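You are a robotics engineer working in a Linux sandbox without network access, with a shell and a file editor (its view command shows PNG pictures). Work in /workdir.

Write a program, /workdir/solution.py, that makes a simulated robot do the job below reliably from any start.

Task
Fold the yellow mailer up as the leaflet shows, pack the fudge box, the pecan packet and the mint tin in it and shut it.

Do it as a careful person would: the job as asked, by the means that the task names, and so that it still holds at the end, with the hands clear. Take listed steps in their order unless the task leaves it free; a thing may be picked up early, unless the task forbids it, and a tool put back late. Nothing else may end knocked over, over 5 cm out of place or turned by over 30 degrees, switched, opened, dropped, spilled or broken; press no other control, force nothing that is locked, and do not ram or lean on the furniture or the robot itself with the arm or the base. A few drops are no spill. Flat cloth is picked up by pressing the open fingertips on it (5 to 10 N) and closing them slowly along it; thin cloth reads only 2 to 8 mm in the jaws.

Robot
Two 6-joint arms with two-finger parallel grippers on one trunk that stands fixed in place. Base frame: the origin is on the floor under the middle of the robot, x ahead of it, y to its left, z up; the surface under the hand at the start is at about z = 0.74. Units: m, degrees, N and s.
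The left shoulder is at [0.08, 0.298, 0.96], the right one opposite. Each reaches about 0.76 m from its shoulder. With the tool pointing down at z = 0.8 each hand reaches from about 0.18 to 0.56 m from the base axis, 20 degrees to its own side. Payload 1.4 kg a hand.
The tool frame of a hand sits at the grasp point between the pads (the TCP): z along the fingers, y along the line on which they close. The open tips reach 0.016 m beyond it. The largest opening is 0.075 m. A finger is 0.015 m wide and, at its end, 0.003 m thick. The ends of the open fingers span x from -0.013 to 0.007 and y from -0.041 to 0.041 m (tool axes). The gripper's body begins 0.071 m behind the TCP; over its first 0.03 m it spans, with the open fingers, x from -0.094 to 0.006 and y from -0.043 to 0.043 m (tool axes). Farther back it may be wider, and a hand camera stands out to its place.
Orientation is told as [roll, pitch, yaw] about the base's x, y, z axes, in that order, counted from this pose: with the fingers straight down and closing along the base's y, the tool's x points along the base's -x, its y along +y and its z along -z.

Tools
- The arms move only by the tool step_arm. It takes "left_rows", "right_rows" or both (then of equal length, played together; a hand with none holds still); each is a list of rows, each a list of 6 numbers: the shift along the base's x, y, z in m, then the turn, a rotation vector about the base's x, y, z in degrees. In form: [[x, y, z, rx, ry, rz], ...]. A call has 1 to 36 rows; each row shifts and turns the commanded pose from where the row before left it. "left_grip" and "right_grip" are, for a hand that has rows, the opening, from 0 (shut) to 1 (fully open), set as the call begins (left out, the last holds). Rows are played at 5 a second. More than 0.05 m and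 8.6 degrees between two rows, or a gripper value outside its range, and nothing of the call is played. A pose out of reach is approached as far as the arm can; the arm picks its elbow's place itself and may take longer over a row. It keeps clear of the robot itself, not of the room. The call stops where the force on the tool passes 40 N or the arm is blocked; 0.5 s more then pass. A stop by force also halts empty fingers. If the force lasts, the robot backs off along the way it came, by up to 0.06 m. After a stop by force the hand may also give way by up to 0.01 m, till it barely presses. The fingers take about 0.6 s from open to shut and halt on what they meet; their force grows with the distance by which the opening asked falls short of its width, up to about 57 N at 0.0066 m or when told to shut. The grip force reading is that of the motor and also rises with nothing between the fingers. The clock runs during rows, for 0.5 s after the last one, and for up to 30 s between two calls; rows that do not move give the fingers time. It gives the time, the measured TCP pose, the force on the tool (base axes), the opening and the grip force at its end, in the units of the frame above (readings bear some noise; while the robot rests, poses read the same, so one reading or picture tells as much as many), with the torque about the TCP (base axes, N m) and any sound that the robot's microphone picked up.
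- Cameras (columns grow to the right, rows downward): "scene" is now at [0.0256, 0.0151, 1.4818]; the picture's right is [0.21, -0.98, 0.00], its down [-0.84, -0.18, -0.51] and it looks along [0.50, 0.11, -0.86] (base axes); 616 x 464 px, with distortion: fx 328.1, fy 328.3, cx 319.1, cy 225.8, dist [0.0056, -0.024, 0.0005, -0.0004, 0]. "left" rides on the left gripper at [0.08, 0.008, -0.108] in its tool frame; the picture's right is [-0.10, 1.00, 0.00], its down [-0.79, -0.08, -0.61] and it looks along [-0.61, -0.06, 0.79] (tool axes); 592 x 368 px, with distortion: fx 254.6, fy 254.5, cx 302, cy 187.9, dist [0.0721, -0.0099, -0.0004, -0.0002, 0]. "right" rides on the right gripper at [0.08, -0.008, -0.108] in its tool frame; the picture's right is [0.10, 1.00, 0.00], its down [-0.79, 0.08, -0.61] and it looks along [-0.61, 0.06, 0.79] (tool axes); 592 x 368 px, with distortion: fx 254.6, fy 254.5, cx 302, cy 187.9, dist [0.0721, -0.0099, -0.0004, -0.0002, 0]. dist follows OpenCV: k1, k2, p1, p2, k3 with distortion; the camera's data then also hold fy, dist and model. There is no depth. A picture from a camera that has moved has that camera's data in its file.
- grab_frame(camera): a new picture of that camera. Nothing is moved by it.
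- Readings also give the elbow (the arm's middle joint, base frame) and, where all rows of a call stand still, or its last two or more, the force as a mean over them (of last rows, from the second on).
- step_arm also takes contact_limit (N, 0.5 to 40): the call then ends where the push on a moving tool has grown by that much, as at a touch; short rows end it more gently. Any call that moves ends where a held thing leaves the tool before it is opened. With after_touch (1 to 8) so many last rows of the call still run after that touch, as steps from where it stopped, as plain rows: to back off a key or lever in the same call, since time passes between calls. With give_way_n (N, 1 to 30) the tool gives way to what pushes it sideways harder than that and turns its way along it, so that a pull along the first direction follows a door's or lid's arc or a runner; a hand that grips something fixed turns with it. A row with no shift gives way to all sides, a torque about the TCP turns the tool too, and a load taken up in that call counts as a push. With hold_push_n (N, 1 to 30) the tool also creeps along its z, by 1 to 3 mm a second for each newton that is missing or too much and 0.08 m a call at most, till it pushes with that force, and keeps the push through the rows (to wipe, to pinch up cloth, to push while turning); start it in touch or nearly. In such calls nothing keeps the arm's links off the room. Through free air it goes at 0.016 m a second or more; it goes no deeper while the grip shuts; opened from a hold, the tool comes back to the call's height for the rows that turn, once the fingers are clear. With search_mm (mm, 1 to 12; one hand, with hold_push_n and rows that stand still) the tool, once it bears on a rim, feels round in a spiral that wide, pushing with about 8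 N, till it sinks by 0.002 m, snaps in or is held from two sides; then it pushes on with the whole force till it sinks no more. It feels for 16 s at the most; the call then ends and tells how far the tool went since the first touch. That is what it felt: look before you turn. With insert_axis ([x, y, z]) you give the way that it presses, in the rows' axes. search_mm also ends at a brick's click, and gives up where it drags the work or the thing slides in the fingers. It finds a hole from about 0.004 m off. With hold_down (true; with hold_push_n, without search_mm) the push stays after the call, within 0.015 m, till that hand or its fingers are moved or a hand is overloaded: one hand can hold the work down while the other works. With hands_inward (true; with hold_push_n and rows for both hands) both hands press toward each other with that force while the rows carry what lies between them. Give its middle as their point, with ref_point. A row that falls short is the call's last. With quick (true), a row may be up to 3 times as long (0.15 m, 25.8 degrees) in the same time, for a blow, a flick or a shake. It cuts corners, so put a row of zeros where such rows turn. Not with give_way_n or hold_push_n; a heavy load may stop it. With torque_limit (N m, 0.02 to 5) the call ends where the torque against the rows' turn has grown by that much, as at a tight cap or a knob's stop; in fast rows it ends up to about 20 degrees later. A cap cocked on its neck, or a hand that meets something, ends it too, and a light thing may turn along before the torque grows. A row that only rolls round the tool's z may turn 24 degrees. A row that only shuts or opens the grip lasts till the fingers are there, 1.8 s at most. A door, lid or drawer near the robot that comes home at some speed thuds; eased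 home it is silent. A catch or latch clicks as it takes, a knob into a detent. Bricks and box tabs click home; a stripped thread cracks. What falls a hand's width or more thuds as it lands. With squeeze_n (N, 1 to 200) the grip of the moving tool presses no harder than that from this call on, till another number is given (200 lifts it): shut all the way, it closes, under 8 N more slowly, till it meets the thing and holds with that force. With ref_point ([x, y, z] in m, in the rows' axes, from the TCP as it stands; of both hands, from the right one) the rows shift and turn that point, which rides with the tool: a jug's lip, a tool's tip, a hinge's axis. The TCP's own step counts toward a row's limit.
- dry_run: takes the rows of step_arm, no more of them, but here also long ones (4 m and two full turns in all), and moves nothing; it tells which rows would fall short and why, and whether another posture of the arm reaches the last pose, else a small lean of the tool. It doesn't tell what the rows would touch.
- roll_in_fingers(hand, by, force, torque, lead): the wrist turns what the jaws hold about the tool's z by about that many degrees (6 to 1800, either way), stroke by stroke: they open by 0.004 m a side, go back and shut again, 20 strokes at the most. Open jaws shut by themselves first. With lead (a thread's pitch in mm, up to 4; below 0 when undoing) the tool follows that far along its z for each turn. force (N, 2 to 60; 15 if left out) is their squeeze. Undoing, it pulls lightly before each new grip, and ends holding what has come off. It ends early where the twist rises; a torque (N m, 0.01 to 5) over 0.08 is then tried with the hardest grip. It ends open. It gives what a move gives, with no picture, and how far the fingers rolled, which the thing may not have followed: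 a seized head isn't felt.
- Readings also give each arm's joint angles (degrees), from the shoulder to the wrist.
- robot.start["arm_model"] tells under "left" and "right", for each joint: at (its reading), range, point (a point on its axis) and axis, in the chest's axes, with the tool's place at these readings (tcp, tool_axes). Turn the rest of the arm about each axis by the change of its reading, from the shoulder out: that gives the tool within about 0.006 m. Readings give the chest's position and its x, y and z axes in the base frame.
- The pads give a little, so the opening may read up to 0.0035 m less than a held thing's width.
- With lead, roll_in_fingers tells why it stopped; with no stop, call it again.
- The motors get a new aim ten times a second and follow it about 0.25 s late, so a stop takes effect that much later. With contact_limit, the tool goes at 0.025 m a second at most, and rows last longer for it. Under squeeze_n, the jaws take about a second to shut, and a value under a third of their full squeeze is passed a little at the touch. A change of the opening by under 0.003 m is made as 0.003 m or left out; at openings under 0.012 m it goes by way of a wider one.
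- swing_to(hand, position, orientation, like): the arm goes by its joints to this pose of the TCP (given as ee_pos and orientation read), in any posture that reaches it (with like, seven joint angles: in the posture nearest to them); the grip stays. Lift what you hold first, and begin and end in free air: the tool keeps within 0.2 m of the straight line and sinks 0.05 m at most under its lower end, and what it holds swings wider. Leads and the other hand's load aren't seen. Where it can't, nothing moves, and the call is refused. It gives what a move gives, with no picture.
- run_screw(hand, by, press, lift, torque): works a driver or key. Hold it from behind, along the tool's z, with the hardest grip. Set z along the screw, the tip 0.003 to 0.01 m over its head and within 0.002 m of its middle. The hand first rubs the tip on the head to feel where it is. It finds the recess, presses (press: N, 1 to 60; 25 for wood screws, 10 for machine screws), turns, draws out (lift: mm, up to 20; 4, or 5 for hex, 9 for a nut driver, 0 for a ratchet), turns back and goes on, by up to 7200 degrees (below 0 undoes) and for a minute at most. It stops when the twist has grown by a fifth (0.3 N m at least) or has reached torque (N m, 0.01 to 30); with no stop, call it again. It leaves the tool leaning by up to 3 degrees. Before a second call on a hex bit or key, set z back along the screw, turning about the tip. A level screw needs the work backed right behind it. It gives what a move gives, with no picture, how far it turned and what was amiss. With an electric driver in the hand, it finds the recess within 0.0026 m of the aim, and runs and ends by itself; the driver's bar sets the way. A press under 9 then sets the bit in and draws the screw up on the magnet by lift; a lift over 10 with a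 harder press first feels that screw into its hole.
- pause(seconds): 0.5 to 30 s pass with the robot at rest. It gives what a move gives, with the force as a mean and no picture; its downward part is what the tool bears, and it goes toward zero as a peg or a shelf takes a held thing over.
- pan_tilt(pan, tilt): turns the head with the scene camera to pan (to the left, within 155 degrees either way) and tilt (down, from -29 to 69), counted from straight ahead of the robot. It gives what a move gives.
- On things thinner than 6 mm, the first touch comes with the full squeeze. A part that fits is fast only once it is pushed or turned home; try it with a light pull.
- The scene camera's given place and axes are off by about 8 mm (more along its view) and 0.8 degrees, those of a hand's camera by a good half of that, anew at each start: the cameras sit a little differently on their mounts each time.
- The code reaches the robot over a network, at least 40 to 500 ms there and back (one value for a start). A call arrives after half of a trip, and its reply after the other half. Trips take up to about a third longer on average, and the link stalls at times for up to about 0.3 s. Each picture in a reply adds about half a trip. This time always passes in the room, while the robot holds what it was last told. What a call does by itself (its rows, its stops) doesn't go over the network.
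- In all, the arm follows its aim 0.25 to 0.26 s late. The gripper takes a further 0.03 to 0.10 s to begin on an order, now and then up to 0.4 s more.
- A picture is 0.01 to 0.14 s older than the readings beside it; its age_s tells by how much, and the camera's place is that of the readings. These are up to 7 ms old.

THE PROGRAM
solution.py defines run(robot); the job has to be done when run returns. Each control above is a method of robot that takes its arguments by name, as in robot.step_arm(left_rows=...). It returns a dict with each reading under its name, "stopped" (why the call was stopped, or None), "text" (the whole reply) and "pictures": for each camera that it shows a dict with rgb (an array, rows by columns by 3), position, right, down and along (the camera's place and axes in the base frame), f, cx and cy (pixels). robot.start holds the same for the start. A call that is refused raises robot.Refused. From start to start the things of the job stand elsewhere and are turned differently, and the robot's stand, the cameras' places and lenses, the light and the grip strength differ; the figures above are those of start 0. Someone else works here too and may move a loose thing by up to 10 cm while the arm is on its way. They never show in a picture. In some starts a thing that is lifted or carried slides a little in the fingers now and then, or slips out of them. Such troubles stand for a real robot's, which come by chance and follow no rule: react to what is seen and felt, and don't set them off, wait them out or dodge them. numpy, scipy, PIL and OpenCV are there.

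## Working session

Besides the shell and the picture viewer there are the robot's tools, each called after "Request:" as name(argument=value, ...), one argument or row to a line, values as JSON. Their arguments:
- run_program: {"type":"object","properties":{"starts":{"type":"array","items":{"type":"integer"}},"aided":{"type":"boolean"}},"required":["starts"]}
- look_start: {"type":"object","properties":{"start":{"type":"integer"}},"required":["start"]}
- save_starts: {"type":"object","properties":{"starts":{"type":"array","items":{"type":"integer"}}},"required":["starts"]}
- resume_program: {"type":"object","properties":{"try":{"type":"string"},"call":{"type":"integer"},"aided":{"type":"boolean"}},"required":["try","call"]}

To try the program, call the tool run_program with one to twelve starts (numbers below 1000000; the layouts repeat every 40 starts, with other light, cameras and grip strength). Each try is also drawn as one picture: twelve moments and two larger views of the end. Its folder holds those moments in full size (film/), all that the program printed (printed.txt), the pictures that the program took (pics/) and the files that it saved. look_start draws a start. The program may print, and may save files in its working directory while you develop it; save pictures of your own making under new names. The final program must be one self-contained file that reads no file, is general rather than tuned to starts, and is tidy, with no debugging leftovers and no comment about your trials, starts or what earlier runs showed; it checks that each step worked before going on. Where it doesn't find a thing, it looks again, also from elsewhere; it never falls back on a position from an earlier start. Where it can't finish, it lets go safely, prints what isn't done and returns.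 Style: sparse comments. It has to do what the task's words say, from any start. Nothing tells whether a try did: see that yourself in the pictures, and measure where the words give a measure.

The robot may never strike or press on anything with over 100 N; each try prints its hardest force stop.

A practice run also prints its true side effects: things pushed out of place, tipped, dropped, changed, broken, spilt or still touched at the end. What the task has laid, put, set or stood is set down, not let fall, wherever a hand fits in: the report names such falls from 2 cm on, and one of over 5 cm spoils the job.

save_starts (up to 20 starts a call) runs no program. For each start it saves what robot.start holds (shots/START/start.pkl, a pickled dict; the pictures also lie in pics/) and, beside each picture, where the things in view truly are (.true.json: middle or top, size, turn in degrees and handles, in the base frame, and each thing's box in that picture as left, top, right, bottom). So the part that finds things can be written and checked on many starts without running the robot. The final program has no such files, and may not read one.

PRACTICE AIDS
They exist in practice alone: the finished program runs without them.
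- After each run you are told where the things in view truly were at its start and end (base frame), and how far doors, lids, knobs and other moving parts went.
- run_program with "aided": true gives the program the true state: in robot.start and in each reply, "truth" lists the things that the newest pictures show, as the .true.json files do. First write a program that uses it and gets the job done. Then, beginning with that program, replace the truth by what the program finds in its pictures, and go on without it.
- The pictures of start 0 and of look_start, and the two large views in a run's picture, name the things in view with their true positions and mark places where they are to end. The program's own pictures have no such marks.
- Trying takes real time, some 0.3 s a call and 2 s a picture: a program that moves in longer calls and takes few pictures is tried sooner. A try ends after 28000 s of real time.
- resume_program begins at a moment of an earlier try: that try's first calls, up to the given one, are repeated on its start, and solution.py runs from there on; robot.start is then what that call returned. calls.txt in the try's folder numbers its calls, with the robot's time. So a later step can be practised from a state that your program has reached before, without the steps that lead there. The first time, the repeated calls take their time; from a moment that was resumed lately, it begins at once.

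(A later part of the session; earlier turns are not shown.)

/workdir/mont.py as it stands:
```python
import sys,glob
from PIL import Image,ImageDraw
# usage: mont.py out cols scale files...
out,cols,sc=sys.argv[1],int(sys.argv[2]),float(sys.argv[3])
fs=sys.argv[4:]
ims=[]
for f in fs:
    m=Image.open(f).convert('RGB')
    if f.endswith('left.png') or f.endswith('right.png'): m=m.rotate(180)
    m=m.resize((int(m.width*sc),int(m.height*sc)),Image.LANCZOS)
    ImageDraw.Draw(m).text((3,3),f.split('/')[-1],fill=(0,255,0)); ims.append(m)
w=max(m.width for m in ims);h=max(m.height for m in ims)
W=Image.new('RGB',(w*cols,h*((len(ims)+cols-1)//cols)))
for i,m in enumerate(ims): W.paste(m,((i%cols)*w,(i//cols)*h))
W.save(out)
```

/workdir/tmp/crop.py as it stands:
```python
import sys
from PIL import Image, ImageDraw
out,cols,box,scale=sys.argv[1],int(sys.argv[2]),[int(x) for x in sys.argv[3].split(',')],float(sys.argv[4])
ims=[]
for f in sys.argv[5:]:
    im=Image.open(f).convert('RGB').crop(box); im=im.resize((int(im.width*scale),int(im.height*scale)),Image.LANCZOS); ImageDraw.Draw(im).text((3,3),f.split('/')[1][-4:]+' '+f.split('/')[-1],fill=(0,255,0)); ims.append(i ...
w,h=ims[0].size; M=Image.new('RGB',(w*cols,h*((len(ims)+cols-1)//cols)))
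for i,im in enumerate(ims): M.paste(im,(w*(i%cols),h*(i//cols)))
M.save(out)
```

```bash
cd /workdir && cat full.py dbg.py tmp/shut_wrap.py; grep -n "" runs/129_start3011/dbg.txt | sed -n '/STEP shut/,$p' | cut -c1-260 | head -90
```

```text
import sys; sys.path.insert(0,'/workdir')
from dbg import *
from job import *
class B(Dbg,Job): pass
def run(robot):
    b=B(robot); b.dinit(); b.guarded(b.work)
import sys,pickle,glob,os,time,traceback,datetime
from core import *
from dev import tsum,SH
np.set_printoptions(precision=4,suppress=True,linewidth=200)
def readlog(d):
    f=open((glob.glob(f'/workdir/runs/{d}/log.pkl') or sorted(glob.glob(f'/workdir/runs/{d}*/log.pkl')))[0],'rb'); o=[]
    while True:
        try: o.append(pickle.load(f))
        except Exception: return o
_out=[None]
import builtins
def print(*a,**k):
    builtins.print(*a,file=_out[0] or sys.stdout,flush=True)
class Dbg:
    def dinit(s,resume=None):
        s.n=0; s.log=open('log.pkl','wb'); s.fake=type(s.robot).__name__=='Fake'; s.digest=[]; s.wall0=datetime.datetime.now()
        if not s.fake: _out[0]=open('dbg.txt','w')
        if isinstance(resume,list):
            def gap(r):
                e=[e for e in readlog(r[0]) if e['n']<=r[1]][-1]['d']
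                return np.abs(np.array(e['start']['chest position'])-s.robot.start['chest position']).sum()*1e3+sum(np.abs(np.array(e['reply'][h+'_ee_pos'])-s.robot.start[h+'_ee_pos']).sum()*1e3 for h in HANDS)+abs(e['reply']['time']-s.robot.start['time'])/20
            resume=min(resume,key=gap); print('resumed',resume)
        if resume:
            L=readlog(resume[0]); last=[e for e in L if e['n']<=resume[1] and e['name']!='state' or e['n']==resume[1] and len(resume)>2 and e['args']==resume[2]][-1]
            last=[e for e in L if e['n']<=resume[1]][-1] if len(resume)==2 else last
            pickle.dump(last,s.log)
            s.__dict__.update(last['d']); s.n=resume[1]; s.digest=[]
            b=glob.glob(f'/workdir/runs/{resume[0]}*/backdrop.pkl')
            if b: s.backdrop=pickle.load(open(b[0],'rb')); pickle.dump(s.backdrop,open('backdrop.pkl','wb'))
            if s.fake:
                for h in HANDS: s.robot.c[h]=list(s.arm[h].command); s.robot.q[h]=s.arm[h].q
    def dump(s,name='state',a=None):
        d={k:v for k,v in s.__dict__.items() if k not in('robot','log','n','fake','backdrop','digest','wall0','left_to_do') and not callable(v)}; d['reply']={k:v for k,v in s.reply.items() if k not in('pictures','arm_model')}
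        pickle.dump(dict(n=s.n,name=name,args=a,d=d),s.log); s.log.flush()
    def call(s,name,**a):
        r=super().call(name,**a); s.n+=1
        s.dump(name,a)
        if name=='grab_frame' and not s.fake:
            p=r['pictures'][a['camera']]; pickle.dump(p,open(f"p{s.n:03d}_{a['camera']}.pkl",'wb'))
        ex=' '.join(l for l in r['text'].split('\n') if not l.startswith(('time','left_','right_','chest','head','left joints','right joints')))
        ex=re.sub(r'stops so far: \d+(, the hardest at \d+ N)?','',ex)
        if ex.strip() and name!='grab_frame': print(f'  <{s.n}>',ex[:200])
        return r
    def say(s,tag,*hs):
        o=f'[{s.n}] {tag} '
        for h in hs:
            t=s.tip(h); e=s.arm[h].place()[0]-t; F=np.array(s.reply[h+'_force'])
            if hasattr(s,'R'): t,e,F=s.R.T@(t-s.t),s.R.T@e,s.R.T@F
            o+=f'{h[0]}{np.round(t*1e3).astype(int)} e{np.round(e*1e3).astype(int)} F{np.round(F).astype(int)} w{s.reply[h+"_grip_width"]*1e3:.1f}/{s.reply[h+"_gripper_force"]:.0f} '.replace('  ',' ').replace('  ',' ').replace('[ ','[')
        print(o,'|',tsum(s.reply)); s.dump()
    def truthpose(s):
        for t in s.reply.get('truth',[]):
            if t['name']=='yellow mailer': return np.array([*t['centre'][:2],.74]),turn(Z,t['yaw'])
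    def surveyed(s):
        s.gauge=(np.zeros(3),np.eye(3))
        if s.truthpose(): t,R=s.truthpose(); G=s.R@R.T; s.gauge=(s.t-G@t,G); s.note('SURVEY gauge',(s.t-t)*1e3,np.degrees(rotvec(G))[2:],'foot',s.foot[:,:2].ravel())
        pickle.dump(s.backdrop,open('backdrop.pkl','wb'))
    def note(s,*a):
        o=f"[{s.n}] {s.reply.get('time',0):.0f}s "+' '.join(str(np.round(np.array(x,float),2) if isinstance(x,(tuple,np.ndarray)) else x) for x in a); print(o); s.dump('state',str(a[0]))
        if a[0] in('TROUBLE','END'): s.digest.append(o+' | '+tsum(s.reply))
    def seen(s,shape,share):
        o=f'[{s.n}] see q{share:.2f} '
        if s.truthpose() and hasattr(s,'gauge'):
            t,R=s.truthpose(); t,R=s.gauge[0]+s.gauge[1]@t,s.gauge[1]@R
            e=R.T@(shape.t-t)*1e3; a=wrap(shape.yaw-np.degrees(np.arctan2(R[1,0],R[0,0]))); o+=f'err({e[0]:.1f},{e[1]:.1f},{a:.1f}) '
            if np.linalg.norm(e)+2*abs(a)>9: s.digest.append(o)
        o+=f'moved {np.linalg.norm(shape.t-s.t)*1e3:.0f}/{wrap(shape.yaw-s.yaw()):.0f} '+' '.join(f'{SHORT[n]}~{shape.angles[n]:.0f}' for n,d in s.doubts.items() if d>5)
        print(o,'|',tsum(s.reply))
    def seen_item(s,name,score,middle,yaw):
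        o=f'[{s.n}] item {name} {score:.2f} {middle[:2].round(3)} {yaw:.0f}'
        for t in s.reply.get('truth',[]):
            if t['name']==name: o+=f" err{np.round((middle-s.gauge[0]-s.gauge[1]@t['centre'])[:2]*1e3)} {wrap(yaw-t['yaw'],180):.0f} tilt {t['tilt']}"
        print(o)
    def guarded(s,f,*a):
        try: f(*a)
        except Exception as e:
            traceback.print_exc(file=_out[0] or sys.stdout,limit=-3); s.digest.append(f'[{s.n}] FAILED {e!r}')
        s.note('END',s.wall0.strftime('%H:%M:%S'),datetime.datetime.now().strftime('%H:%M:%S'))
        builtins.print('DIGEST\n'+'\n'.join(x[:170] for x in s.digest[-8:]))
NAMES={'front wall':'front','back wall':'back','lid':'lid','tuck flap':'flap'}
for h in HANDS: NAMES.update({f'{h} front ear':f'{h} front ear',f'{h} back ear':f'{h} back ear',f'{h} outer wall':f'{h} wall',f'{h} wall top':f'{h} rim',f'{h} inner wall':f'{h} liner',f'{h} lid wing':f'{h} wing'})
SHORT={v:SH[k] for k,v in NAMES.items()}
def where(s): return '>'.join(f.name for f in traceback.extract_tb(sys.exc_info()[2])[2:])
Dbg.where=where
def rest_of_work(s,first):
    real=s.insist; on=[False]
    def insist(step,*a,**k):
        on[0]|=(step.__name__,*a)[:len(first.split())]==tuple(first.split())
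        if on[0]: return real(step,*a,**k)
    s.insist=insist; s.surveyed=lambda:None; call=s.call; s.call=lambda n,**k: call(n,**k) if n!='pan_tilt' else None
    s.work(); del s.insist,s.surveyed,s.call
Dbg.rest_of_work=rest_of_work
import sys; sys.path.insert(0,'/workdir')
from dbg import *
from job import *
class B(Dbg,Job):
    def go(self):
        self.shut()
def run(robot):
    b=B(robot); b.dinit([('093_start0',421),('093_start3',494),('093_start7',423)]); b.guarded(b.go)
285:[550] 983s STEP shut
286:[554] planted l[29 88 3] e[1 -1 0] F[0 0 13] w0.0/38  | M[0.443, -0.001, 0.741] y-90 t0 F=90 B=91 lo=89.6 lt=92.8 ro=89.6 rt=93.0 ri=86.4 L=60 lw=88 rw=88 T=2 
287:[560] 1004s lid 61.47081937484185 1.96961216371959 [-2.97 -2.95  0.  ] 0.053535638682276954 0.9605927698032961
288:[560] looked  | M[0.443, -0.001, 0.741] y-90 t0 F=90 B=91 lo=89.6 lt=92.8 ro=89.6 rt=93.0 ri=86.4 L=60 lw=88 rw=88 T=2 
289:[563] bent l[31 88 2] e[-1 2 1] F[-1 2 16] w0.0/38 r[-7 -79 49] e[-5 0 -2] F[5 -9 10] w0.0/35  | M[0.444, 0.0, 0.742] y-91 t0 F=91 B=91 lo=89.6 lt=92.8 ro=89.6 rt=92.9 ri=86.4 L=86 lw=89 rw=89 T=50 
290:[569] 1026s lid 64.33668493597789 22.665382346373917 [-3.43  0.41  0.  ] -0.12057117576451049 0.9676368817423163
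291:[569] looked  | M[0.443, 0.0, 0.741] y-91 t0 F=91 B=91 lo=89.6 lt=92.8 ro=89.6 rt=92.9 ri=86.5 L=63 lw=88 rw=88 T=23 
292:[572] before r[-9 -113 86] e[-3 9 10] F[1 -4 1] w0.0/32  | M[0.444, 0.0, 0.741] y-91 t0 F=91 B=91 lo=89.6 lt=92.8 ro=89.6 rt=92.9 ri=86.5 L=62 lw=88 rw=88 T=29 
293:[573] follow [-3  9  9] r[-9 -111 85] e[-3 9 9] F[3 -7 2] w0.0/33  | M[0.444, 0.0, 0.741] y-91 t0 F=91 B=91 lo=89.6 lt=92.8 ro=89.6 rt=92.9 ri=86.5 L=60 lw=88 rw=88 T=34 
294:[574] follow [-3 -1  2] r[-9 -99 91] e[-5 6 8] F[3 -8 2] w0.0/34  | M[0.444, 0.0, 0.741] y-91 t0 F=91 B=91 lo=89.6 lt=92.8 ro=89.6 rt=92.9 ri=86.5 L=50 lw=88 rw=88 T=52 
295:[575] follow [-3 -3 -2] r[-9 -96 85] e[-7 3 6] F[3 -6 2] w0.0/34  | M[0.444, 0.0, 0.741] y-91 t0 F=91 B=91 lo=89.6 lt=92.8 ro=89.6 rt=92.9 ri=86.5 L=50 lw=88 rw=88 T=60 
296:[576] follow [ -2 -11  -4] r[-10 -87 77] e[-9 -7 3] F[1 -4 2] w0.0/34  | M[0.444, 0.0, 0.741] y-91 t0 F=91 B=91 lo=89.6 lt=92.8 ro=89.6 rt=92.9 ri=86.5 L=48 lw=88 rw=88 T=73 
297:[577] follow [ -1 -19 -10] r[-11 -78 74] e[-9 -22 -6] F[3 -2 2] w0.0/34  | M[0.444, 0.0, 0.741] y-91 t0 F=91 B=91 lo=89.6 lt=92.8 ro=89.6 rt=92.9 ri=86.5 L=46 lw=88 rw=88 T=82 
298:[578] follow [  2 -12  -9] r[-14 -78 73] e[-7 -28 -12] F[2 -1 2] w0.0/33  | M[0.444, 0.0, 0.741] y-91 t0 F=91 B=91 lo=89.6 lt=92.8 ro=89.6 rt=92.9 ri=86.5 L=46 lw=88 rw=88 T=82 
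299:[579] follow [ 2 -6 -7] r[-14 -78 71] e[-5 -31 -17] F[1 -1 2] w0.0/33  | M[0.444, 0.0, 0.741] y-91 t0 F=91 B=91 lo=89.6 lt=92.8 ro=89.6 rt=92.9 ri=86.5 L=46 lw=88 rw=88 T=82 
300:[580] follow [ 2 -1 -2] r[-14 -77 66] e[-4 -30 -16] F[1 -2 2] w0.0/34  | M[0.444, 0.0, 0.741] y-91 t0 F=91 B=91 lo=89.6 lt=92.8 ro=89.6 rt=92.9 ri=86.5 L=48 lw=88 rw=88 T=84 
301:[581] follow [2 4 1] r[-14 -78 65] e[-3 -26 -14] F[2 -4 0] w0.0/33  | M[0.444, 0.0, 0.741] y-91 t0 F=91 B=91 lo=89.6 lt=92.8 ro=89.6 rt=92.9 ri=86.5 L=49 lw=88 rw=88 T=84 
302:[582] follow [2 7 3] r[-14 -75 66] e[-2 -20 -12] F[0 -3 -1] w0.0/33  | M[0.444, 0.0, 0.741] y-91 t0 F=91 B=91 lo=89.6 lt=92.8 ro=89.6 rt=92.9 ri=86.5 L=47 lw=88 rw=88 T=88 
303:[583] follow [0 3 3] r[-12 -67 69] e[-2 -19 -10] F[1 -3 -2] w0.0/33  | M[0.444, -0.001, 0.741] y-90 t0 F=91 B=91 lo=89.6 lt=92.8 ro=89.6 rt=92.9 ri=86.5 L=43 lw=88 rw=88 T=94 
304:[584] follow [-1  2  1] r[-11 -61 71] e[-3 -18 -9] F[2 -6 0] w0.0/33  | M[0.444, -0.001, 0.741] y-90 t0 F=91 B=91 lo=89.6 lt=92.8 ro=89.6 rt=92.9 ri=86.5 L=40 lw=88 rw=88 T=100 
305:[585] follow [-2 -1  0] r[-10 -53 73] e[-4 -19 -10] F[2 -5 1] w0.0/33  | M[0.444, -0.001, 0.741] y-89 t0 F=91 B=91 lo=89.6 lt=92.8 ro=89.6 rt=92.9 ri=86.5 L=37 lw=88 rw=88 T=106 
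306:[591] 1059s lid 32.27110602593897 53.99059776292655 [-3.15  0.51  0.  ] 1.9437325244569195 0.9338709677419355
307:[591] looked  | M[0.444, -0.002, 0.741] y-88 t0 F=91 B=91 lfe=90 lo=89.6 lt=92.8 li=86.6 ro=89.6 rt=92.9 ri=86.5 L=30 lw=86 rw=85 
308:[594] before r[20 -18 181] e[-2 2 1] F[-2 2 0] w53.9/0  | M[0.444, -0.002, 0.741] y-88 t0 F=91 B=91 lo=89.6 lt=92.8 li=86.6 ro=89.6 rt=92.9 ri=86.5 L=30 lw=86 rw=85 T=57 
309:[595] follow [-2  0  0] r[20 -18 175] e[-2 0 0] F[-1 1 1] w53.9/0  | M[0.444, -0.002, 0.741] y-88 t0 F=91 B=91 lo=89.6 lt=92.8 li=86.6 ro=89.6 rt=92.9 ri=86.5 L=30 lw=86 rw=85 T=60 
310:[596] follow [-1 -2  0] r[19 -17 167] e[-2 -2 0] F[1 0 3] w53.9/0  | M[0.444, -0.002, 0.741] y-88 t0 F=91 B=91 lo=89.6 lt=92.8 li=86.6 ro=89.6 rt=92.9 ri=86.5 L=30 lw=86 rw=85 T=68 
311:[597] follow [-1 -2 -2] r[19 -17 163] e[-3 -3 -2] F[1 -1 2] w53.9/0  | M[0.444, -0.002, 0.741] y-88 t0 F=91 B=91 lo=89.6 lt=92.8 li=86.6 ro=89.6 rt=92.9 ri=86.5 L=31 lw=86 rw=86 T=74 
312:[598] follow [-1 -6 -5] r[19 -15 155] e[-3 -9 -6] F[0 -1 3] w53.9/0  | M[0.444, -0.002, 0.741] y-88 t0 F=91 B=91 lo=89.6 lt=92.8 li=86.6 ro=89.6 rt=92.9 ri=86.5 L=31 lw=86 rw=86 T=85 
313:[599] follow [ 1 -7 -6] r[17 -17 146] e[-2 -14 -11] F[1 0 3] w53.9/0  | M[0.444, -0.002, 0.741] y-88 t0 F=91 B=91 lo=89.6 lt=92.8 li=86.6 ro=89.6 rt=92.9 ri=86.5 L=32 lw=86 rw=86 T=95 
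314:[600] follow [ 2 -6 -4] r[16 -18 134] e[-1 -18 -13] F[0 1 4] w53.9/0  | M[0.444, -0.002, 0.741] y-88 t0 F=91 B=91 lo=89.6 lt=92.8 li=86.6 ro=89.6 rt=92.9 ri=86.5 L=32 lw=86 rw=86 T=105 
315:[601] follow [ 3 -8 -8] r[15 -15 128] e[1 -24 -19] F[1 0 4] w54.2/1  | M[0.444, -0.002, 0.741] y-88 t0 F=91 B=91 lo=89.6 lt=92.8 li=86.6 ro=89.6 rt=92.9 ri=86.5 L=32 lw=86 rw=86 T=112 
316:[602] follow [ 3 -6 -7] r[15 -13 125] e[4 -28 -25] F[1 0 5] w54.2/1  | M[0.444, -0.002, 0.741] y-88 t0 F=91 B=91 lo=89.6 lt=92.8 li=86.6 ro=89.6 rt=92.9 ri=86.5 L=32 lw=86 rw=86 T=116 
317:[603] follow [ 2 -6 -4] r[16 -9 119] e[5 -31 -26] F[0 -1 4] w54.8/4  | M[0.444, -0.002, 0.741] y-88 t0 F=91 B=91 lfe=90 lt=92.8 li=86.6 ro=89.6 rt=92.9 ri=86.5 L=32 lw=86 rw=86 T=118 
318:[604] follow [ 2 -3 -2] r[16 -7 115] e[6 -33 -28] F[0 0 5] w54.5/3  | M[0.444, -0.002, 0.741] y-88 t0 F=91 B=91 lfe=90 lt=92.8 li=86.6 ro=89.6 rt=92.9 ri=86.5 L=32 lw=86 rw=86 T=120 
319:[605] follow [ 3 -8 -7] r[15 -3 108] e[9 -38 -34] F[1 1 7] w54.8/3  | M[0.444, -0.002, 0.741] y-88 t0 F=91 B=91 lfe=90 lt=92.8 li=86.6 ro=89.6 rt=92.9 ri=86.5 L=32 lw=86 rw=86 T=120 
320:[606] follow [  3 -13  -9] r[15 0 104] e[11 -43 -39] F[0 1 7] w54.8/3  | M[0.444, -0.002, 0.741] y-88 t0 F=91 B=91 lo=89.6 lt=92.8 li=86.6 ro=89.6 rt=92.9 ri=86.5 L=32 lw=86 rw=86 T=120 
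321:[607] follow [  3 -16 -11] r[15 1 102] e[13 -46 -41] F[-1 0 7] w54.5/3  | M[0.444, -0.002, 0.741] y-88 t0 F=91 B=91 lo=89.6 lt=92.8 li=86.6 ro=89.6 rt=92.9 ri=86.5 L=32 lw=86 rw=86 T=119 
322:  <608>  stopped in row 1 (right hand): the arm was blocked; the commanded pose is now the measured one
323:[609] 1081s TROUBLE shut stopped in row 1 (right hand): the arm was blocked; the commanded pose is now the measured one tuck_flap>follow>move>play
324:[621] see q0.83 err(-0.4,0.9,0.3) moved 6/7 L~28 T~46 | M[0.439, -0.004, 0.741] y-84 t0 
325:[621] 1100s STEP shut
326:[625] planted l[28 85 2] e[2 2 1] F[-2 -2 14] w0.0/39  | M[0.431, -0.004, 0.741] y-82 t0 F=91 B=91 lfe=90 lo=89.6 lt=92.7 li=86.6 ro=89.6 rt=92.9 ri=86.5 L=25 lw=83 rw=82 
327:[631] 1121s lid 26.844047397952473 54.07072021000734 [-3.36 -7.68  0.  ] 1.452498900564862 0.9353724716329551
328:[631] looked  | M[0.431, -0.004, 0.741] y-82 t0 F=91 B=91 lfe=90 lo=89.6 lt=92.7 li=86.6 ro=89.6 rt=92.9 ri=86.5 L=25 lw=83 rw=82 
329:[634] before r[19 -6 189] e[-1 1 1] F[0 1 0] w53.9/0  | M[0.431, -0.004, 0.741] y-82 t0 F=91 B=91 lo=89.6 lt=92.7 li=86.6 ro=89.6 rt=92.9 ri=86.5 L=25 lw=83 rw=82 T=56 
330:[635] follow [-1  0  3] r[19 -8 181] e[-1 0 3] F[-1 2 0] w53.9/0  | M[0.431, -0.004, 0.741] y-82 t0 F=91 B=91 lo=89.6 lt=92.7 li=86.6 ro=89.6 rt=92.9 ri=86.5 L=25 lw=83 rw=82 T=63 
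331:[636] follow [ 0 -2 -2] r[18 -7 178] e[-1 -3 0] F[-1 2 1] w53.9/0  | M[0.431, -0.004, 0.741] y-82 t0 F=91 B=91 lo=89.6 lt=92.7 li=86.6 ro=89.6 rt=92.9 ri=86.5 L=25 lw=83 rw=82 T=66 
332:[637] follow [-1 -3 -2] r[19 -7 172] e[-1 -5 -1] F[0 1 2] w53.9/0  | M[0.431, -0.004, 0.741] y-82 t0 F=91 B=91 lo=89.6 lt=92.7 li=86.6 ro=89.6 rt=92.9 ri=86.5 L=25 lw=83 rw=82 T=76 
333:[638] follow [ 0 -6 -4] r[18 -9 165] e[-1 -10 -5] F[-1 2 2] w53.9/0  | M[0.431, -0.004, 0.741] y-82 t0 F=91 B=91 lo=89.6 lt=92.7 li=86.6 ro=89.6 rt=92.9 ri=86.5 L=26 lw=83 rw=82 T=84 
334:[639] follow [ 1 -4 -2] r[17 -14 155] e[0 -12 -6] F[0 2 2] w53.9/0  | M[0.431, -0.004, 0.741] y-82 t0 F=91 B=90 lo=89.6 lt=92.7 li=86.6 ro=89.6 rt=92.9 ri=86.5 L=26 lw=83 rw=82 T=92 
335:[640] follow [ 0 -1 -2] r[18 -20 147] e[0 -12 -7] F[0 1 1] w53.9/0  | M[0.431, -0.004, 0.741] y-82 t0 F=91 B=90 lo=89.6 lt=92.7 li=86.6 ro=89.6 rt=92.9 ri=86.5 L=29 lw=86 rw=85 T=94 
336:[641] follow [ 0 -3 -2] r[18 -20 138] e[0 -14 -8] F[1 1 3] w53.9/0  | M[0.431, -0.004, 0.741] y-82 t0 F=91 B=90 lo=89.6 lt=92.7 li=86.6 ro=89.6 rt=92.9 ri=86.5 L=32 lw=86 rw=86 T=100 
337:[642] follow [ 1 -6 -5] r[17 -18 134] e[0 -19 -13] F[1 0 4] w53.9/0  | M[0.431, -0.004, 0.741] y-82 t0 F=91 B=90 lo=89.6 lt=92.7 li=86.6 ro=89.6 rt=92.9 ri=86.5 L=32 lw=86 rw=86 T=106 
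338:[643] follow [ 1 -9 -8] r[17 -15 129] e[1 -26 -19] F[1 -1 4] w54.2/0  | M[0.431, -0.004, 0.741] y-82 t0 F=91 B=90 lo=89.6 lt=92.7 li=86.6 ro=89.6 rt=92.9 ri=86.5 L=32 lw=86 rw=86 T=112 
339:[644] follow [ 1 -7 -6] r[17 -12 123] e[2 -31 -23] F[1 1 5] w54.2/0  | M[0.431, -0.004, 0.741] y-82 t0 F=91 B=90 lo=89.6 lt=92.7 li=86.6 ro=89.6 rt=92.9 ri=86.5 L=32 lw=86 rw=86 T=118 
340:[645] follow [ 2 -5 -4] r[16 -9 119] e[4 -34 -25] F[1 0 4] w54.8/4  | M[0.431, -0.004, 0.741] y-82 t0 F=90 B=90 lo=89.6 lt=92.7 li=86.6 ro=89.6 rt=92.9 ri=86.5 L=32 lw=86 rw=86 T=118 
341:[646] follow [ 1 -4 -1] r[17 -6 114] e[4 -35 -25] F[1 0 4] w54.5/2  | M[0.431, -0.004, 0.741] y-82 t0 F=90 B=90 lfe=90 lt=92.7 li=86.6 ro=89.6 rt=92.9 ri=86.5 L=32 lw=86 rw=86 T=120 
342:[647] follow [ 1 -9 -6] r[17 -2 108] e[6 -40 -31] F[0 0 6] w54.5/3  | M[0.432, -0.004, 0.741] y-82 t0 F=90 B=90 lfe=90 lt=92.7 li=86.6 ro=89.6 rt=92.9 ri=86.5 L=32 lw=86 rw=86 T=120 
343:[648] follow [  2 -15  -8] r[16 2 102] e[7 -45 -37] F[0 0 7] w54.5/2  | M[0.432, -0.004, 0.741] y-82 t0 F=90 B=90 lo=89.6 lt=92.7 li=86.6 ro=89.6 rt=92.9 ri=86.5 L=32 lw=86 rw=86 T=118 
344:  <649>  stopped in row 1 (right hand): the held thing left the tool; the commanded pose is now the measured one
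345:[651] follow [  2 -17  -8] r[16 3 99] e[10 -49 -38] F[-1 1 6] w54.8/4  | M[0.431, -0.004, 0.741] y-82 t0 F=90 B=90 lo=89.6 lt=92.7 li=86.6 ro=89.6 rt=92.9 ri=86.5 L=32 lw=86 rw=86 T=118 
346:[652] follow [ -3 -15  -8] r[21 -4 97] e[8 -46 -38] F[-2 4 5] w54.8/5  | M[0.426, -0.008, 0.741] y-84 t0 F=90 B=90 lt=92.7 li=86.6 ro=89.6 rt=92.9 ri=86.5 L=32 lw=86 rw=86 T=116 
347:  <653>  stopped in row 2 (right hand): the arm was blocked; the commanded pose is now the measured one
348:[654] 1147s TROUBLE shut stopped in row 2 (right hand): the arm was blocked; the commanded pose is now the measured one tuck_flap>follow>move>play
349:[666] see q0.83 err(-1.4,0.7,0.2) moved 7/1 L~16 T~46 | M[0.426, -0.01, 0.741] y-83 t0 
350:[666] 1166s STEP shut
351:[670] planted l[28 84 2] e[2 3 1] F[-1 -2 15] w0.0/39  | M[0.418, -0.011, 0.741] y-81 t0 F=90 B=90 lo=89.6 lt=92.7 li=86.7 ro=89.6 rt=92.9 ri=86.5 L=22 lw=80 rw=80 
352:[676] 1188s lid 22.53252503162642 55.78705101304367 [-2.01 -7.6   0.  ] 1.3387100109616483 0.9339225889229453
353:[676] looked  | M[0.418, -0.011, 0.741] y-81 t0 F=90 B=90 lo=89.6 lt=92.7 li=86.7 ro=89.6 rt=92.9 ri=86.5 L=22 lw=80 rw=80 
354:[679] before r[19 1 191] e[-1 1 4] F[-1 2 0] w53.6/0  | M[0.418, -0.011, 0.741] y-81 t0 F=90 B=90 lo=89.6 lt=93.7 li=86.7 ro=89.6 rt=92.9 ri=86.5 L=22 lw=80 rw=80 T=57 
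355:[680] follow [-2 -1  2] r[20 0 187] e[-2 -1 2] F[0 3 -1] w53.6/0  | M[0.418, -0.011, 0.741] y-81 t0 F=90 B=90 lo=89.6 lt=93.7 li=86.7 ro=89.6 rt=92.9 ri=86.5 L=22 lw=80 rw=80 T=62 
356:[681] follow [ 0 -2 -2] r[18 0 184] e[-1 -3 -1] F[0 2 2] w53.6/0  | M[0.418, -0.011, 0.741] y-81 t0 F=90 B=90 lo=89.6 lt=93.7 li=86.7 ro=89.6 rt=92.9 ri=86.5 L=22 lw=80 rw=80 T=66 
357:[682] follow [ 0 -3 -2] r[18 0 178] e[-1 -5 -2] F[0 1 1] w53.6/0  | M[0.418, -0.011, 0.741] y-81 t0 F=90 B=90 lo=89.6 lt=93.7 li=86.7 ro=89.6 rt=92.9 ri=86.5 L=22 lw=80 rw=80 T=74 
358:[683] follow [ 0 -7 -3] r[18 -2 171] e[-1 -11 -5] F[0 2 1] w53.4/0  | M[0.418, -0.011, 0.741] y-81 t0 F=90 B=90 lo=89.6 lt=93.7 li=86.7 ro=89.6 rt=92.9 ri=86.5 L=23 lw=81 rw=80 T=84 
359:[684] follow [ 0 -4 -3] r[18 -9 162] e[-1 -13 -6] F[1 1 1] w53.6/0  | M[0.418, -0.011, 0.741] y-81 t0 F=90 B=90 lo=89.6 lt=93.7 li=86.7 ro=89.6 rt=92.9 ri=86.5 L=26 lw=83 rw=82 T=88 
360:[685] follow [ 0 -1 -1] r[18 -15 153] e[-1 -13 -7] F[0 2 2] w53.6/0  | M[0.418, -0.011, 0.741] y-81 t0 F=90 B=90 lo=89.6 lt=93.7 li=86.7 ro=89.6 rt=92.9 ri=86.5 L=26 lw=83 rw=82 T=95 
361:[686] follow [0 0 0] r[18 -19 144] e[-2 -12 -6] F[1 0 4] w53.6/1  | M[0.418, -0.011, 0.741] y-81 t0 F=90 B=90 lt=92.7 li=86.7 ro=89.6 rt=92.9 ri=86.5 L=30 lw=86 rw=85 T=97 
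362:[687] follow [ 0 -2 -1] r[18 -19 137] e[-2 -14 -7] F[0 0 2] w53.6/0  | M[0.418, -0.011, 0.741] y-81 t0 F=90 B=90 lt=92.7 li=86.7 ro=89.6 rt=92.9 ri=86.5 L=32 lw=86 rw=86 T=101 
363:[688] follow [ 0 -6 -5] r[18 -17 133] e[-1 -20 -12] F[2 0 2] w53.6/0  | M[0.418, -0.011, 0.741] y-81 t0 F=90 B=90 lt=92.7 li=86.7 ro=89.6 rt=92.9 ri=86.5 L=32 lw=86 rw=86 T=107 
364:[689] follow [ 1 -9 -8] r[17 -15 128] e[0 -27 -18] F[1 0 4] w53.6/1  | M[0.418, -0.011, 0.741] y-81 t0 F=90 B=90 lt=92.7 li=86.7 ro=89.6 rt=92.9 ri=86.5 L=32 lw=86 rw=86 T=112 
365:[690] follow [ 2 -7 -6] r[16 -12 124] e[1 -31 -22] F[1 1 4] w53.9/1  | M[0.418, -0.011, 0.741] y-81 t0 F=90 B=90 lt=92.7 li=86.7 ro=89.6 rt=92.9 ri=86.5 L=32 lw=86 rw=86 T=118 
366:[691] follow [ 2 -4 -5] r[16 -10 120] e[3 -34 -25] F[1 1 5] w54.5/4  | M[0.418, -0.011, 0.741] y-81 t0 F=90 B=90 lt=92.7 li=86.7 ro=89.6 rt=92.9 ri=86.5 L=32 lw=86 rw=86 T=118 
367:[692] follow [ 1 -4 -1] r[17 -6 114] e[4 -35 -25] F[1 -2 4] w54.2/3  | M[0.418, -0.011, 0.741] y-81 t0 F=90 B=90 lt=92.7 li=86.7 ro=89.6 rt=92.9 ri=86.5 L=32 lw=86 rw=86 T=120 
368:  <693>  stopped in row 1 (right hand): the held thing left the tool; the commanded pose is now the measured one
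369:[695] follow [ 1 -9 -6] r[17 -2 108] e[5 -40 -31] F[0 -1 5] w54.2/4  | M[0.418, -0.011, 0.741] y-81 t0 F=90 B=90 lt=92.7 li=86.7 ro=89.6 rt=92.9 ri=86.5 L=32 lw=86 rw=86 T=120 
370:[696] follow [  2 -14  -7] r[16 1 102] e[7 -45 -36] F[-1 1 6] w54.2/3  | M[0.418, -0.011, 0.741] y-81 t0 F=90 B=90 lt=92.7 li=86.7 ro=89.6 rt=92.9 ri=86.5 L=32 lw=86 rw=86 T=119 
371:  <697>  stopped in row 1 (right hand): the held thing left the tool; the commanded pose is now the measured one
372:[699] follow [  2 -17  -9] r[16 2 100] e[9 -48 -39] F[0 1 6] w54.5/4  | M[0.418, -0.011, 0.741] y-81 t0 F=90 B=90 lt=92.7 li=86.7 ro=89.6 rt=92.9 ri=86.5 L=32 lw=86 rw=86 T=119 
373:  <700>  stopped in row 1 (right hand): the arm was blocked; the commanded pose is now the measured one
374:[701] 1216s TROUBLE shut stopped in row 1 (right hand): the arm was blocked; the commanded pose is now the measured one tuck_flap>follow>move>play
```

```bash
cd /workdir && ls runs/129_start3011 | head -80 | tr '\n' ' '; ls runs/129_start3011/pics | tail -40 | tr '\n' ' '; grep -n "wing" see.py | head; sed -n 1,60p see.py
```

```text
backdrop.pkl calls.txt dbg.txt film film.png log.pkl p003_scene.pkl p005_left.pkl p006_scene.pkl p008_left.pkl p009_scene.pkl p011_left.pkl p012_scene.pkl p014_left.pkl p015_scene.pkl p017_left.pkl p018_scene.pkl p021_right.pkl p022_scene.pkl p024_right.pkl p025_scene.pkl p027_right.pkl p028_scene.pkl p030_right.pkl p031_scene.pkl p033_right.pkl p034_scene.pkl p036_scene.pkl p037_scene.pkl p038_scene.pkl p042_left.pkl p054_scene.pkl p058_left.pkl p065_scene.pkl p066_scene.pkl p067_scene.pkl p071_left.pkl p083_scene.pkl p086_scene.pkl p121_scene.pkl p123_scene.pkl p134_scene.pkl p136_scene.pkl p146_scene.pkl p148_scene.pkl p157_scene.pkl p160_scene.pkl p162_scene.pkl p178_scene.pkl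 p180_scene.pkl p192_scene.pkl p194_scene.pkl p200_scene.pkl p215_scene.pkl p222_scene.pkl p229_scene.pkl p241_scene.pkl p243_scene.pkl p249_scene.pkl p264_scene.pkl p271_scene.pkl p278_scene.pkl p285_scene.pkl p295_scene.pkl p306_scene.pkl p336_scene.pkl p346_scene.pkl p376_scene.pkl p384_scene.pkl p385_scene.pkl p386_scene.pkl p393_scene.pkl p397_left.pkl p409_scene.pkl p410_scene.pkl p414_left.pkl p421_scene.pkl p429_scene.pkl p430_scene.pkl p431_scene.pkl 565_scene.json 565_scene.png 567_scene.json 567_scene.png 585_scene.json 585_scene.png 594_right.json 594_right.png 603_right.json 603_right.png 626_right.json 626_right.png 658_scene.json 658_scene.png 667_right.json 667_right.png 704_scene.json 704_scene.png 713_right.json 713_right.png 752_scene.json 752_scene.png 761_right.json 761_right.png 799_scene.json 799_scene.png 808_right.json 808_right.png 845_scene.json 845_scene.png 854_right.json 854_right.png 893_scene.json 893_scene.png 902_right.json 902_right.png 937_scene.json 937_scene.png 946_right.json 946_right.png 26:    wing = [(82, 121), (95, 124), (110, 134), (125, 150), (137.7, 168), (137.7, 199), (82, 216.5)]
29:                ('front ear', 'front', [(x, -y) for x, y in ear]), ('back ear', 'back', ear), ('wing', 'lid', wing),
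from core import *
from scipy.ndimage import map_coordinates

TABLE = .74
MM = .001
HALF = 1.35
ITEMS = {'fudge box': (85, 48, 18), 'pecan packet': (75, 50, 17), 'mint tin': (70, 44, 17)}
REDNESS = {'fudge box': (-.07, .36), 'pecan packet': (.36, 2), 'mint tin': (-2, -.12)}
WIDE_REDNESS = {'fudge box': (-.12, .55), 'pecan packet': (.33, 2), 'mint tin': (-2, .1)}
FINGER = (0, .01, .002), (.05, .052, .02), (.075, .105, .035), (.095, .105, .04)


def mirrored(half):
    return half + [(-x, y) for x, y in half[::-1]]


def make_panels():
    """Each panel's parent, a point and the direction of its crease, and its outline, in mm on the flat blank."""
    panels = {
        'base': (None, (0, 0), X, mirrored([(93.4, -54), (93.4, 54)])),
        'front': ('base', (0, -54), -X, mirrored([(4, -108.6), (9, -112.5), (11, -119), (90, -119), (90, -54)])),
        'back': ('base', (0, 54), X, mirrored([(90, 54), (90, 119)])),
        'lid': ('back', (0, 119), X, mirrored([(82, 119), (82, 223.7)])),
        'flap': ('lid', (0, 223.7), X, mirrored([(77, 223.7), (77, 264), (74.6, 273), (68, 279.4), (59, 281.8)]))}
    ear = [(90, 57), (136, 57), (138.3, 60), (138.3, 104), (116, 117), (90, 117.5)]
    wing = [(82, 121), (95, 124), (110, 134), (125, 150), (137.7, 168), (137.7, 199), (82, 216.5)]
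    for side, s in SIGN.items():
        for name, parent, outline in (
                ('front ear', 'front', [(x, -y) for x, y in ear]), ('back ear', 'back', ear), ('wing', 'lid', wing),
                ('wall', 'base', [(93.4, -55.4), (158.3, -55.4), (158.3, 55.4), (93.4, 55.4)]),
                ('rim', side + ' wall', [(158.3, -50.8), (165.1, -50.8), (165.1, 50.8), (158.3, 50.8)]),
                ('liner', side + ' rim', [(165.1, -50.8), (228, -49.5), (228, 49.5), (165.1, 50.8)])):
            panels[f'{side} {name}'] = parent, (s * outline[0][0], 0), -s * Y, [(s * x, y) for x, y in outline]
    for name, (parent, point, axis, outline) in panels.items():
        order = 1 if cv2.contourArea(np.float32(outline), True) > 0 else -1
        panels[name] = parent, np.r_[point, 0.], axis, np.c_[outline[::order], np.zeros(len(outline))]
    return panels


PANELS = make_panels()


def fold(angles):
    """Each panel's axes and origin in the mailer's frame."""
    frames = {'base': (np.eye(3), HALF * Z)}
    for name, (parent, point, axis, _) in PANELS.items():
        if parent:
            (R, t), bend = frames[parent], turn(axis, angles.get(name, 0))
            frames[name] = R @ bend, t + R @ (point - bend @ point)
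    return frames


def border(outline, step=4):
    """Points along an outline, with its directions and the outward ones."""
    marks = []
    for a, b in zip(outline, np.roll(outline, -1, 0)):
        n = max(1, int(np.linalg.norm(b - a) / step))
        marks += [(a + (b - a) * (k + .5) / n, unit(b - a), np.cross(unit(b - a), Z)) for k in range(n)]
    return np.swapaxes(marks, 0, 1)
```

```bash
cd /workdir && for d in runs/12[3-9]_*/; do if [ -f $d/dbg.txt ]; then echo $d; awk '/STEP shut/{on=1} on&&/follow/{match($0,/ L=[0-9-]+/); l=substr($0,RSTART,RLENGTH); match($0,/ lw=[0-9-]+/); w=substr($0,RSTART,RLENGTH); match($0,/ rw=[0-9-]+/); w2=substr($0,RSTART,RLENGTH); match($0,/ T=[0-9-]+/); t=substr($0,RSTART,RLENGTH); last=l w w2 t} on&&/looked/{match($0,/ L=[0-9-]+/); l=substr($0,RSTART,RLENGTH);match($0,/ lw=[0-9-]+/); w=substr($0,RSTART,RLENGTH); printf "(%s ->%s%s) ", last, l, w; last=""} END{print ""}' $d/dbg.txt | cut -c1-250; fi; done
```

```text
runs/123_start2010/
( -> L=60 lw=88) ( -> L=63 lw=88) ( L=40 lw=88 rw=88 T=100 -> L=34) ( L=71 lw=89 rw=89 T=104 -> L=71 lw=89) ( -> L=92 lw=89) 
runs/123_start2015/

runs/123_start2027/

runs/124_start2010/

runs/126_start3001/
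( -> L=59) ( -> L=63) ( L=38 rw=88 T=106 -> L=34 lw=87) ( L=70 lw=89 rw=89 T=108 -> L=72) ( -> L=92) 
runs/126_start3002/

runs/126_start3031/
( -> L=60 lw=88) ( -> L=63 lw=88) ( L=38 lw=88 rw=88 T=106 -> L=32 lw=87) ( L=69 lw=89 rw=89 T=109 -> L=68 lw=89) ( -> L=92 lw=89) 
runs/128_start2015/
( -> L=60) ( -> L=64) ( L=42 rw=88 T=102 -> L=36) ( L=79 lw=89 rw=89 T=99 -> L=79) ( -> L=92) 
runs/128_start3001/

runs/128_start3002/
( -> L=60 lw=88) ( -> L=63 lw=88) ( L=38 lw=88 rw=88 T=107 -> L=33 lw=87) ( L=68 lw=89 rw=89 T=107 -> L=70 lw=89) ( -> L=92 lw=89) 
runs/128_start3031/
( -> L=60 lw=88) ( -> L=63 lw=88) ( L=34 lw=87 rw=87 T=105 -> L=29 lw=86) ( L=71 lw=89 rw=89 T=108 -> L=71 lw=89) ( -> L=92 lw=89) 
runs/129_start3004/
( -> L=60 lw=88) ( -> L=63 lw=88) ( L=41 lw=88 rw=88 T=102 -> L=34 lw=87) ( L=77 lw=89 rw=89 T=101 -> L=77 lw=89) ( -> L=92 lw=89) 
runs/129_start3005/
( -> L=60 lw=88) ( -> L=64 lw=88) ( L=40 lw=88 rw=88 T=102 -> L=34 lw=87) ( L=63 lw=88 rw=88 T=113 -> L=63 lw=88) ( -> L=92 lw=89) 
runs/129_start3006/
( -> L=60 lw=88) ( -> L=64 lw=88) ( L=42 lw=88 rw=88 T=102 -> L=34 lw=87) ( L=70 lw=89 rw=89 T=108 -> L=70 lw=89) ( -> L=92 lw=89) 
runs/129_start3007/
( -> L=60 lw=88) ( -> L=63 lw=88) ( L=39 lw=88 rw=88 T=104 -> L=34 lw=87) ( L=73 lw=89 rw=89 T=104 -> L=74 lw=89) ( -> L=92 lw=89) 
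runs/129_start3008/
( -> L=60 lw=88) ( -> L=63 lw=88) ( L=40 lw=88 rw=88 T=102 -> L=34 lw=87) ( L=71 lw=89 rw=89 T=104 -> L=76 lw=89) ( -> L=92 lw=89) 
runs/129_start3009/
( -> L=61) ( -> L=64) ( L=40 rw=88 T=102 -> L=34) ( L=68 rw=89 T=108 -> L=68) ( -> L=92) 
runs/129_start3010/
( -> L=61 lw=88) ( -> L=64 lw=88) ( L=41 lw=88 rw=88 T=102 -> L=35 lw=87) ( L=75 lw=89 rw=89 T=102 -> L=78 lw=89) ( -> L=92 lw=89) 
runs/129_start3011/
( -> L=60 lw=88) ( -> L=63 lw=88) ( L=37 lw=88 rw=88 T=106 -> L=30 lw=86) ( -> L=25 lw=83) ( -> L=22 lw=80) ( -> L=22 lw=80) ( -> L=23 lw=81) ( -> L=22 lw=80) ( -> L=22 lw=80) ( -> L=21 lw=79) 
runs/129_start3012/
( -> L=60 lw=88) ( -> L=63 lw=88) ( L=37 lw=88 rw=88 T=105 -> L=33 lw=87) ( L=68 lw=89 rw=89 T=114 -> L=66 lw=89) ( -> L=92 lw=89) 
runs/129_start3013/

runs/129_start3014/
( -> L=60 lw=88) ( -> L=64 lw=88) ( L=40 lw=88 rw=88 T=103 -> L=35 lw=87) ( L=73 lw=89 rw=89 T=105 -> L=73 lw=89) ( -> L=92 lw=89) 
runs/129_start3016/
( -> L=60 lw=88) ( -> L=63 lw=88) ( L=39 lw=88 rw=88 T=104 -> L=34 lw=87) ( L=76 lw=89 rw=89 T=101 -> L=77 lw=89) ( -> L=92 lw=89) 
```

View /workdir/runs/129_start3011/pics/626_right.png

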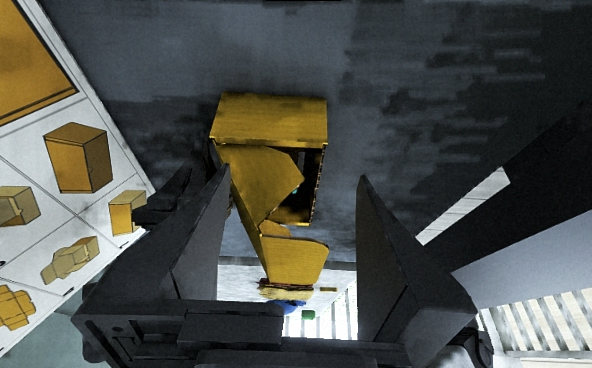

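```bash
cd /workdir && python3 mont.py tmp/a.png 3 1 runs/129_start3011/pics/603_right.png runs/129_start3011/pics/626_right.png runs/129_start3011/pics/667_right.png runs/129_start3011/pics/658_scene.png runs/129_start3011/pics/704_scene.png  runs/129_start3011/pics/713_right.png; cat dev.py | head -40
```

```text
import numpy as np, time, json, pickle, os
from scipy.spatial.transform import Rotation as Rot
np.set_printoptions(precision=4,suppress=True,linewidth=200)
R0=np.diag([-1.,1,-1])
H=('left','right')
def ori2R(o): return Rot.from_euler('xyz',o,degrees=True).as_matrix()@R0
def R2ori(R): return Rot.from_matrix(R@R0).as_euler('xyz',degrees=True)
def rv(R): return Rot.from_matrix(R).as_rotvec(degrees=True)
def rot(axis,deg): return Rot.from_rotvec(np.array(axis,float)/np.linalg.norm(axis)*np.radians(deg)).as_matrix()
X,Y,Z=np.eye(3)
TIP=np.array([-0.002,0,0.016])
SH={'front wall':'F','back wall':'B','left front ear':'lfe','right front ear':'rfe','left back ear':'lbe','right back ear':'rbe','left outer wall':'lo','left wall top':'lt','left inner wall':'li','right outer wall':'ro','right wall top':'rt','right inner wall':'ri','lid':'L','left lid wing':'lw','right lid wing':'rw','tuck flap':'T'}
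def tsum(r):
    s=''
    T={t['name']:t for t in r.get('truth',[])}
    m=T.get('yellow mailer')
    if m: s+=f"M{m['centre']} y{m['yaw']:.0f} t{m['tilt']} "
    if m:
        c=np.array(m['centre']); Rm=rot(Z,m['yaw'])
        for side,sg in (('left',-1),('right',1)):
            for w,e in (('back',1),('front',-1)):
                t=T.get(f'yellow mailer {side} {w} ear')
                if t and f'yellow mailer {w} wall' not in T:
                    a=Rm.T@t['axis']*-sg*e; T[f'yellow mailer {w} wall']=dict(now=np.degrees(np.arctan2(a[2],e*a[1])))
            t=T.get(f'yellow mailer {side} inner wall'); o=T.get(f'yellow mailer {side} outer wall')
            if t and o and f'yellow mailer {side} wall top' not in T:
                d=Rm.T@(np.array(t['centre'])-t['pivot']); T[f'yellow mailer {side} wall top']=dict(now=(np.degrees(np.arctan2(d[2],sg*d[0]))-t['now']-o['now']+90)%360-90)
    for n,k in SH.items():
        t=T.get('yellow mailer '+n)
        if t and abs(t['now'])>=1: s+=f"{k}={t['now']:.{1 if k[1:] in ('o','t','i') and t['now']>60 else 0}f} "
    return s
from kin import *
def readlog(d):
    import glob
    f=open(glob.glob(f'/workdir/runs/{d}*/log.pkl')[0],'rb'); o=[]
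    while True:
        try: o.append(pickle.load(f))
        except EOFError: return o
class Bot:
    def __init__(s,robot,resume=None):
```

```bash
cd /workdir && python3 tmp/crop.py tmp/a.png 3 170,70,390,310 2.4 runs/129_start3011/pics/603_right.png runs/129_start3011/pics/626_right.png runs/129_start3011/pics/667_right.png runs/129_start3011/pics/713_right.png runs/129_start3011/pics/761_right.png runs/129_start3011/pics/946_right.png
```

```text
(no output)
```

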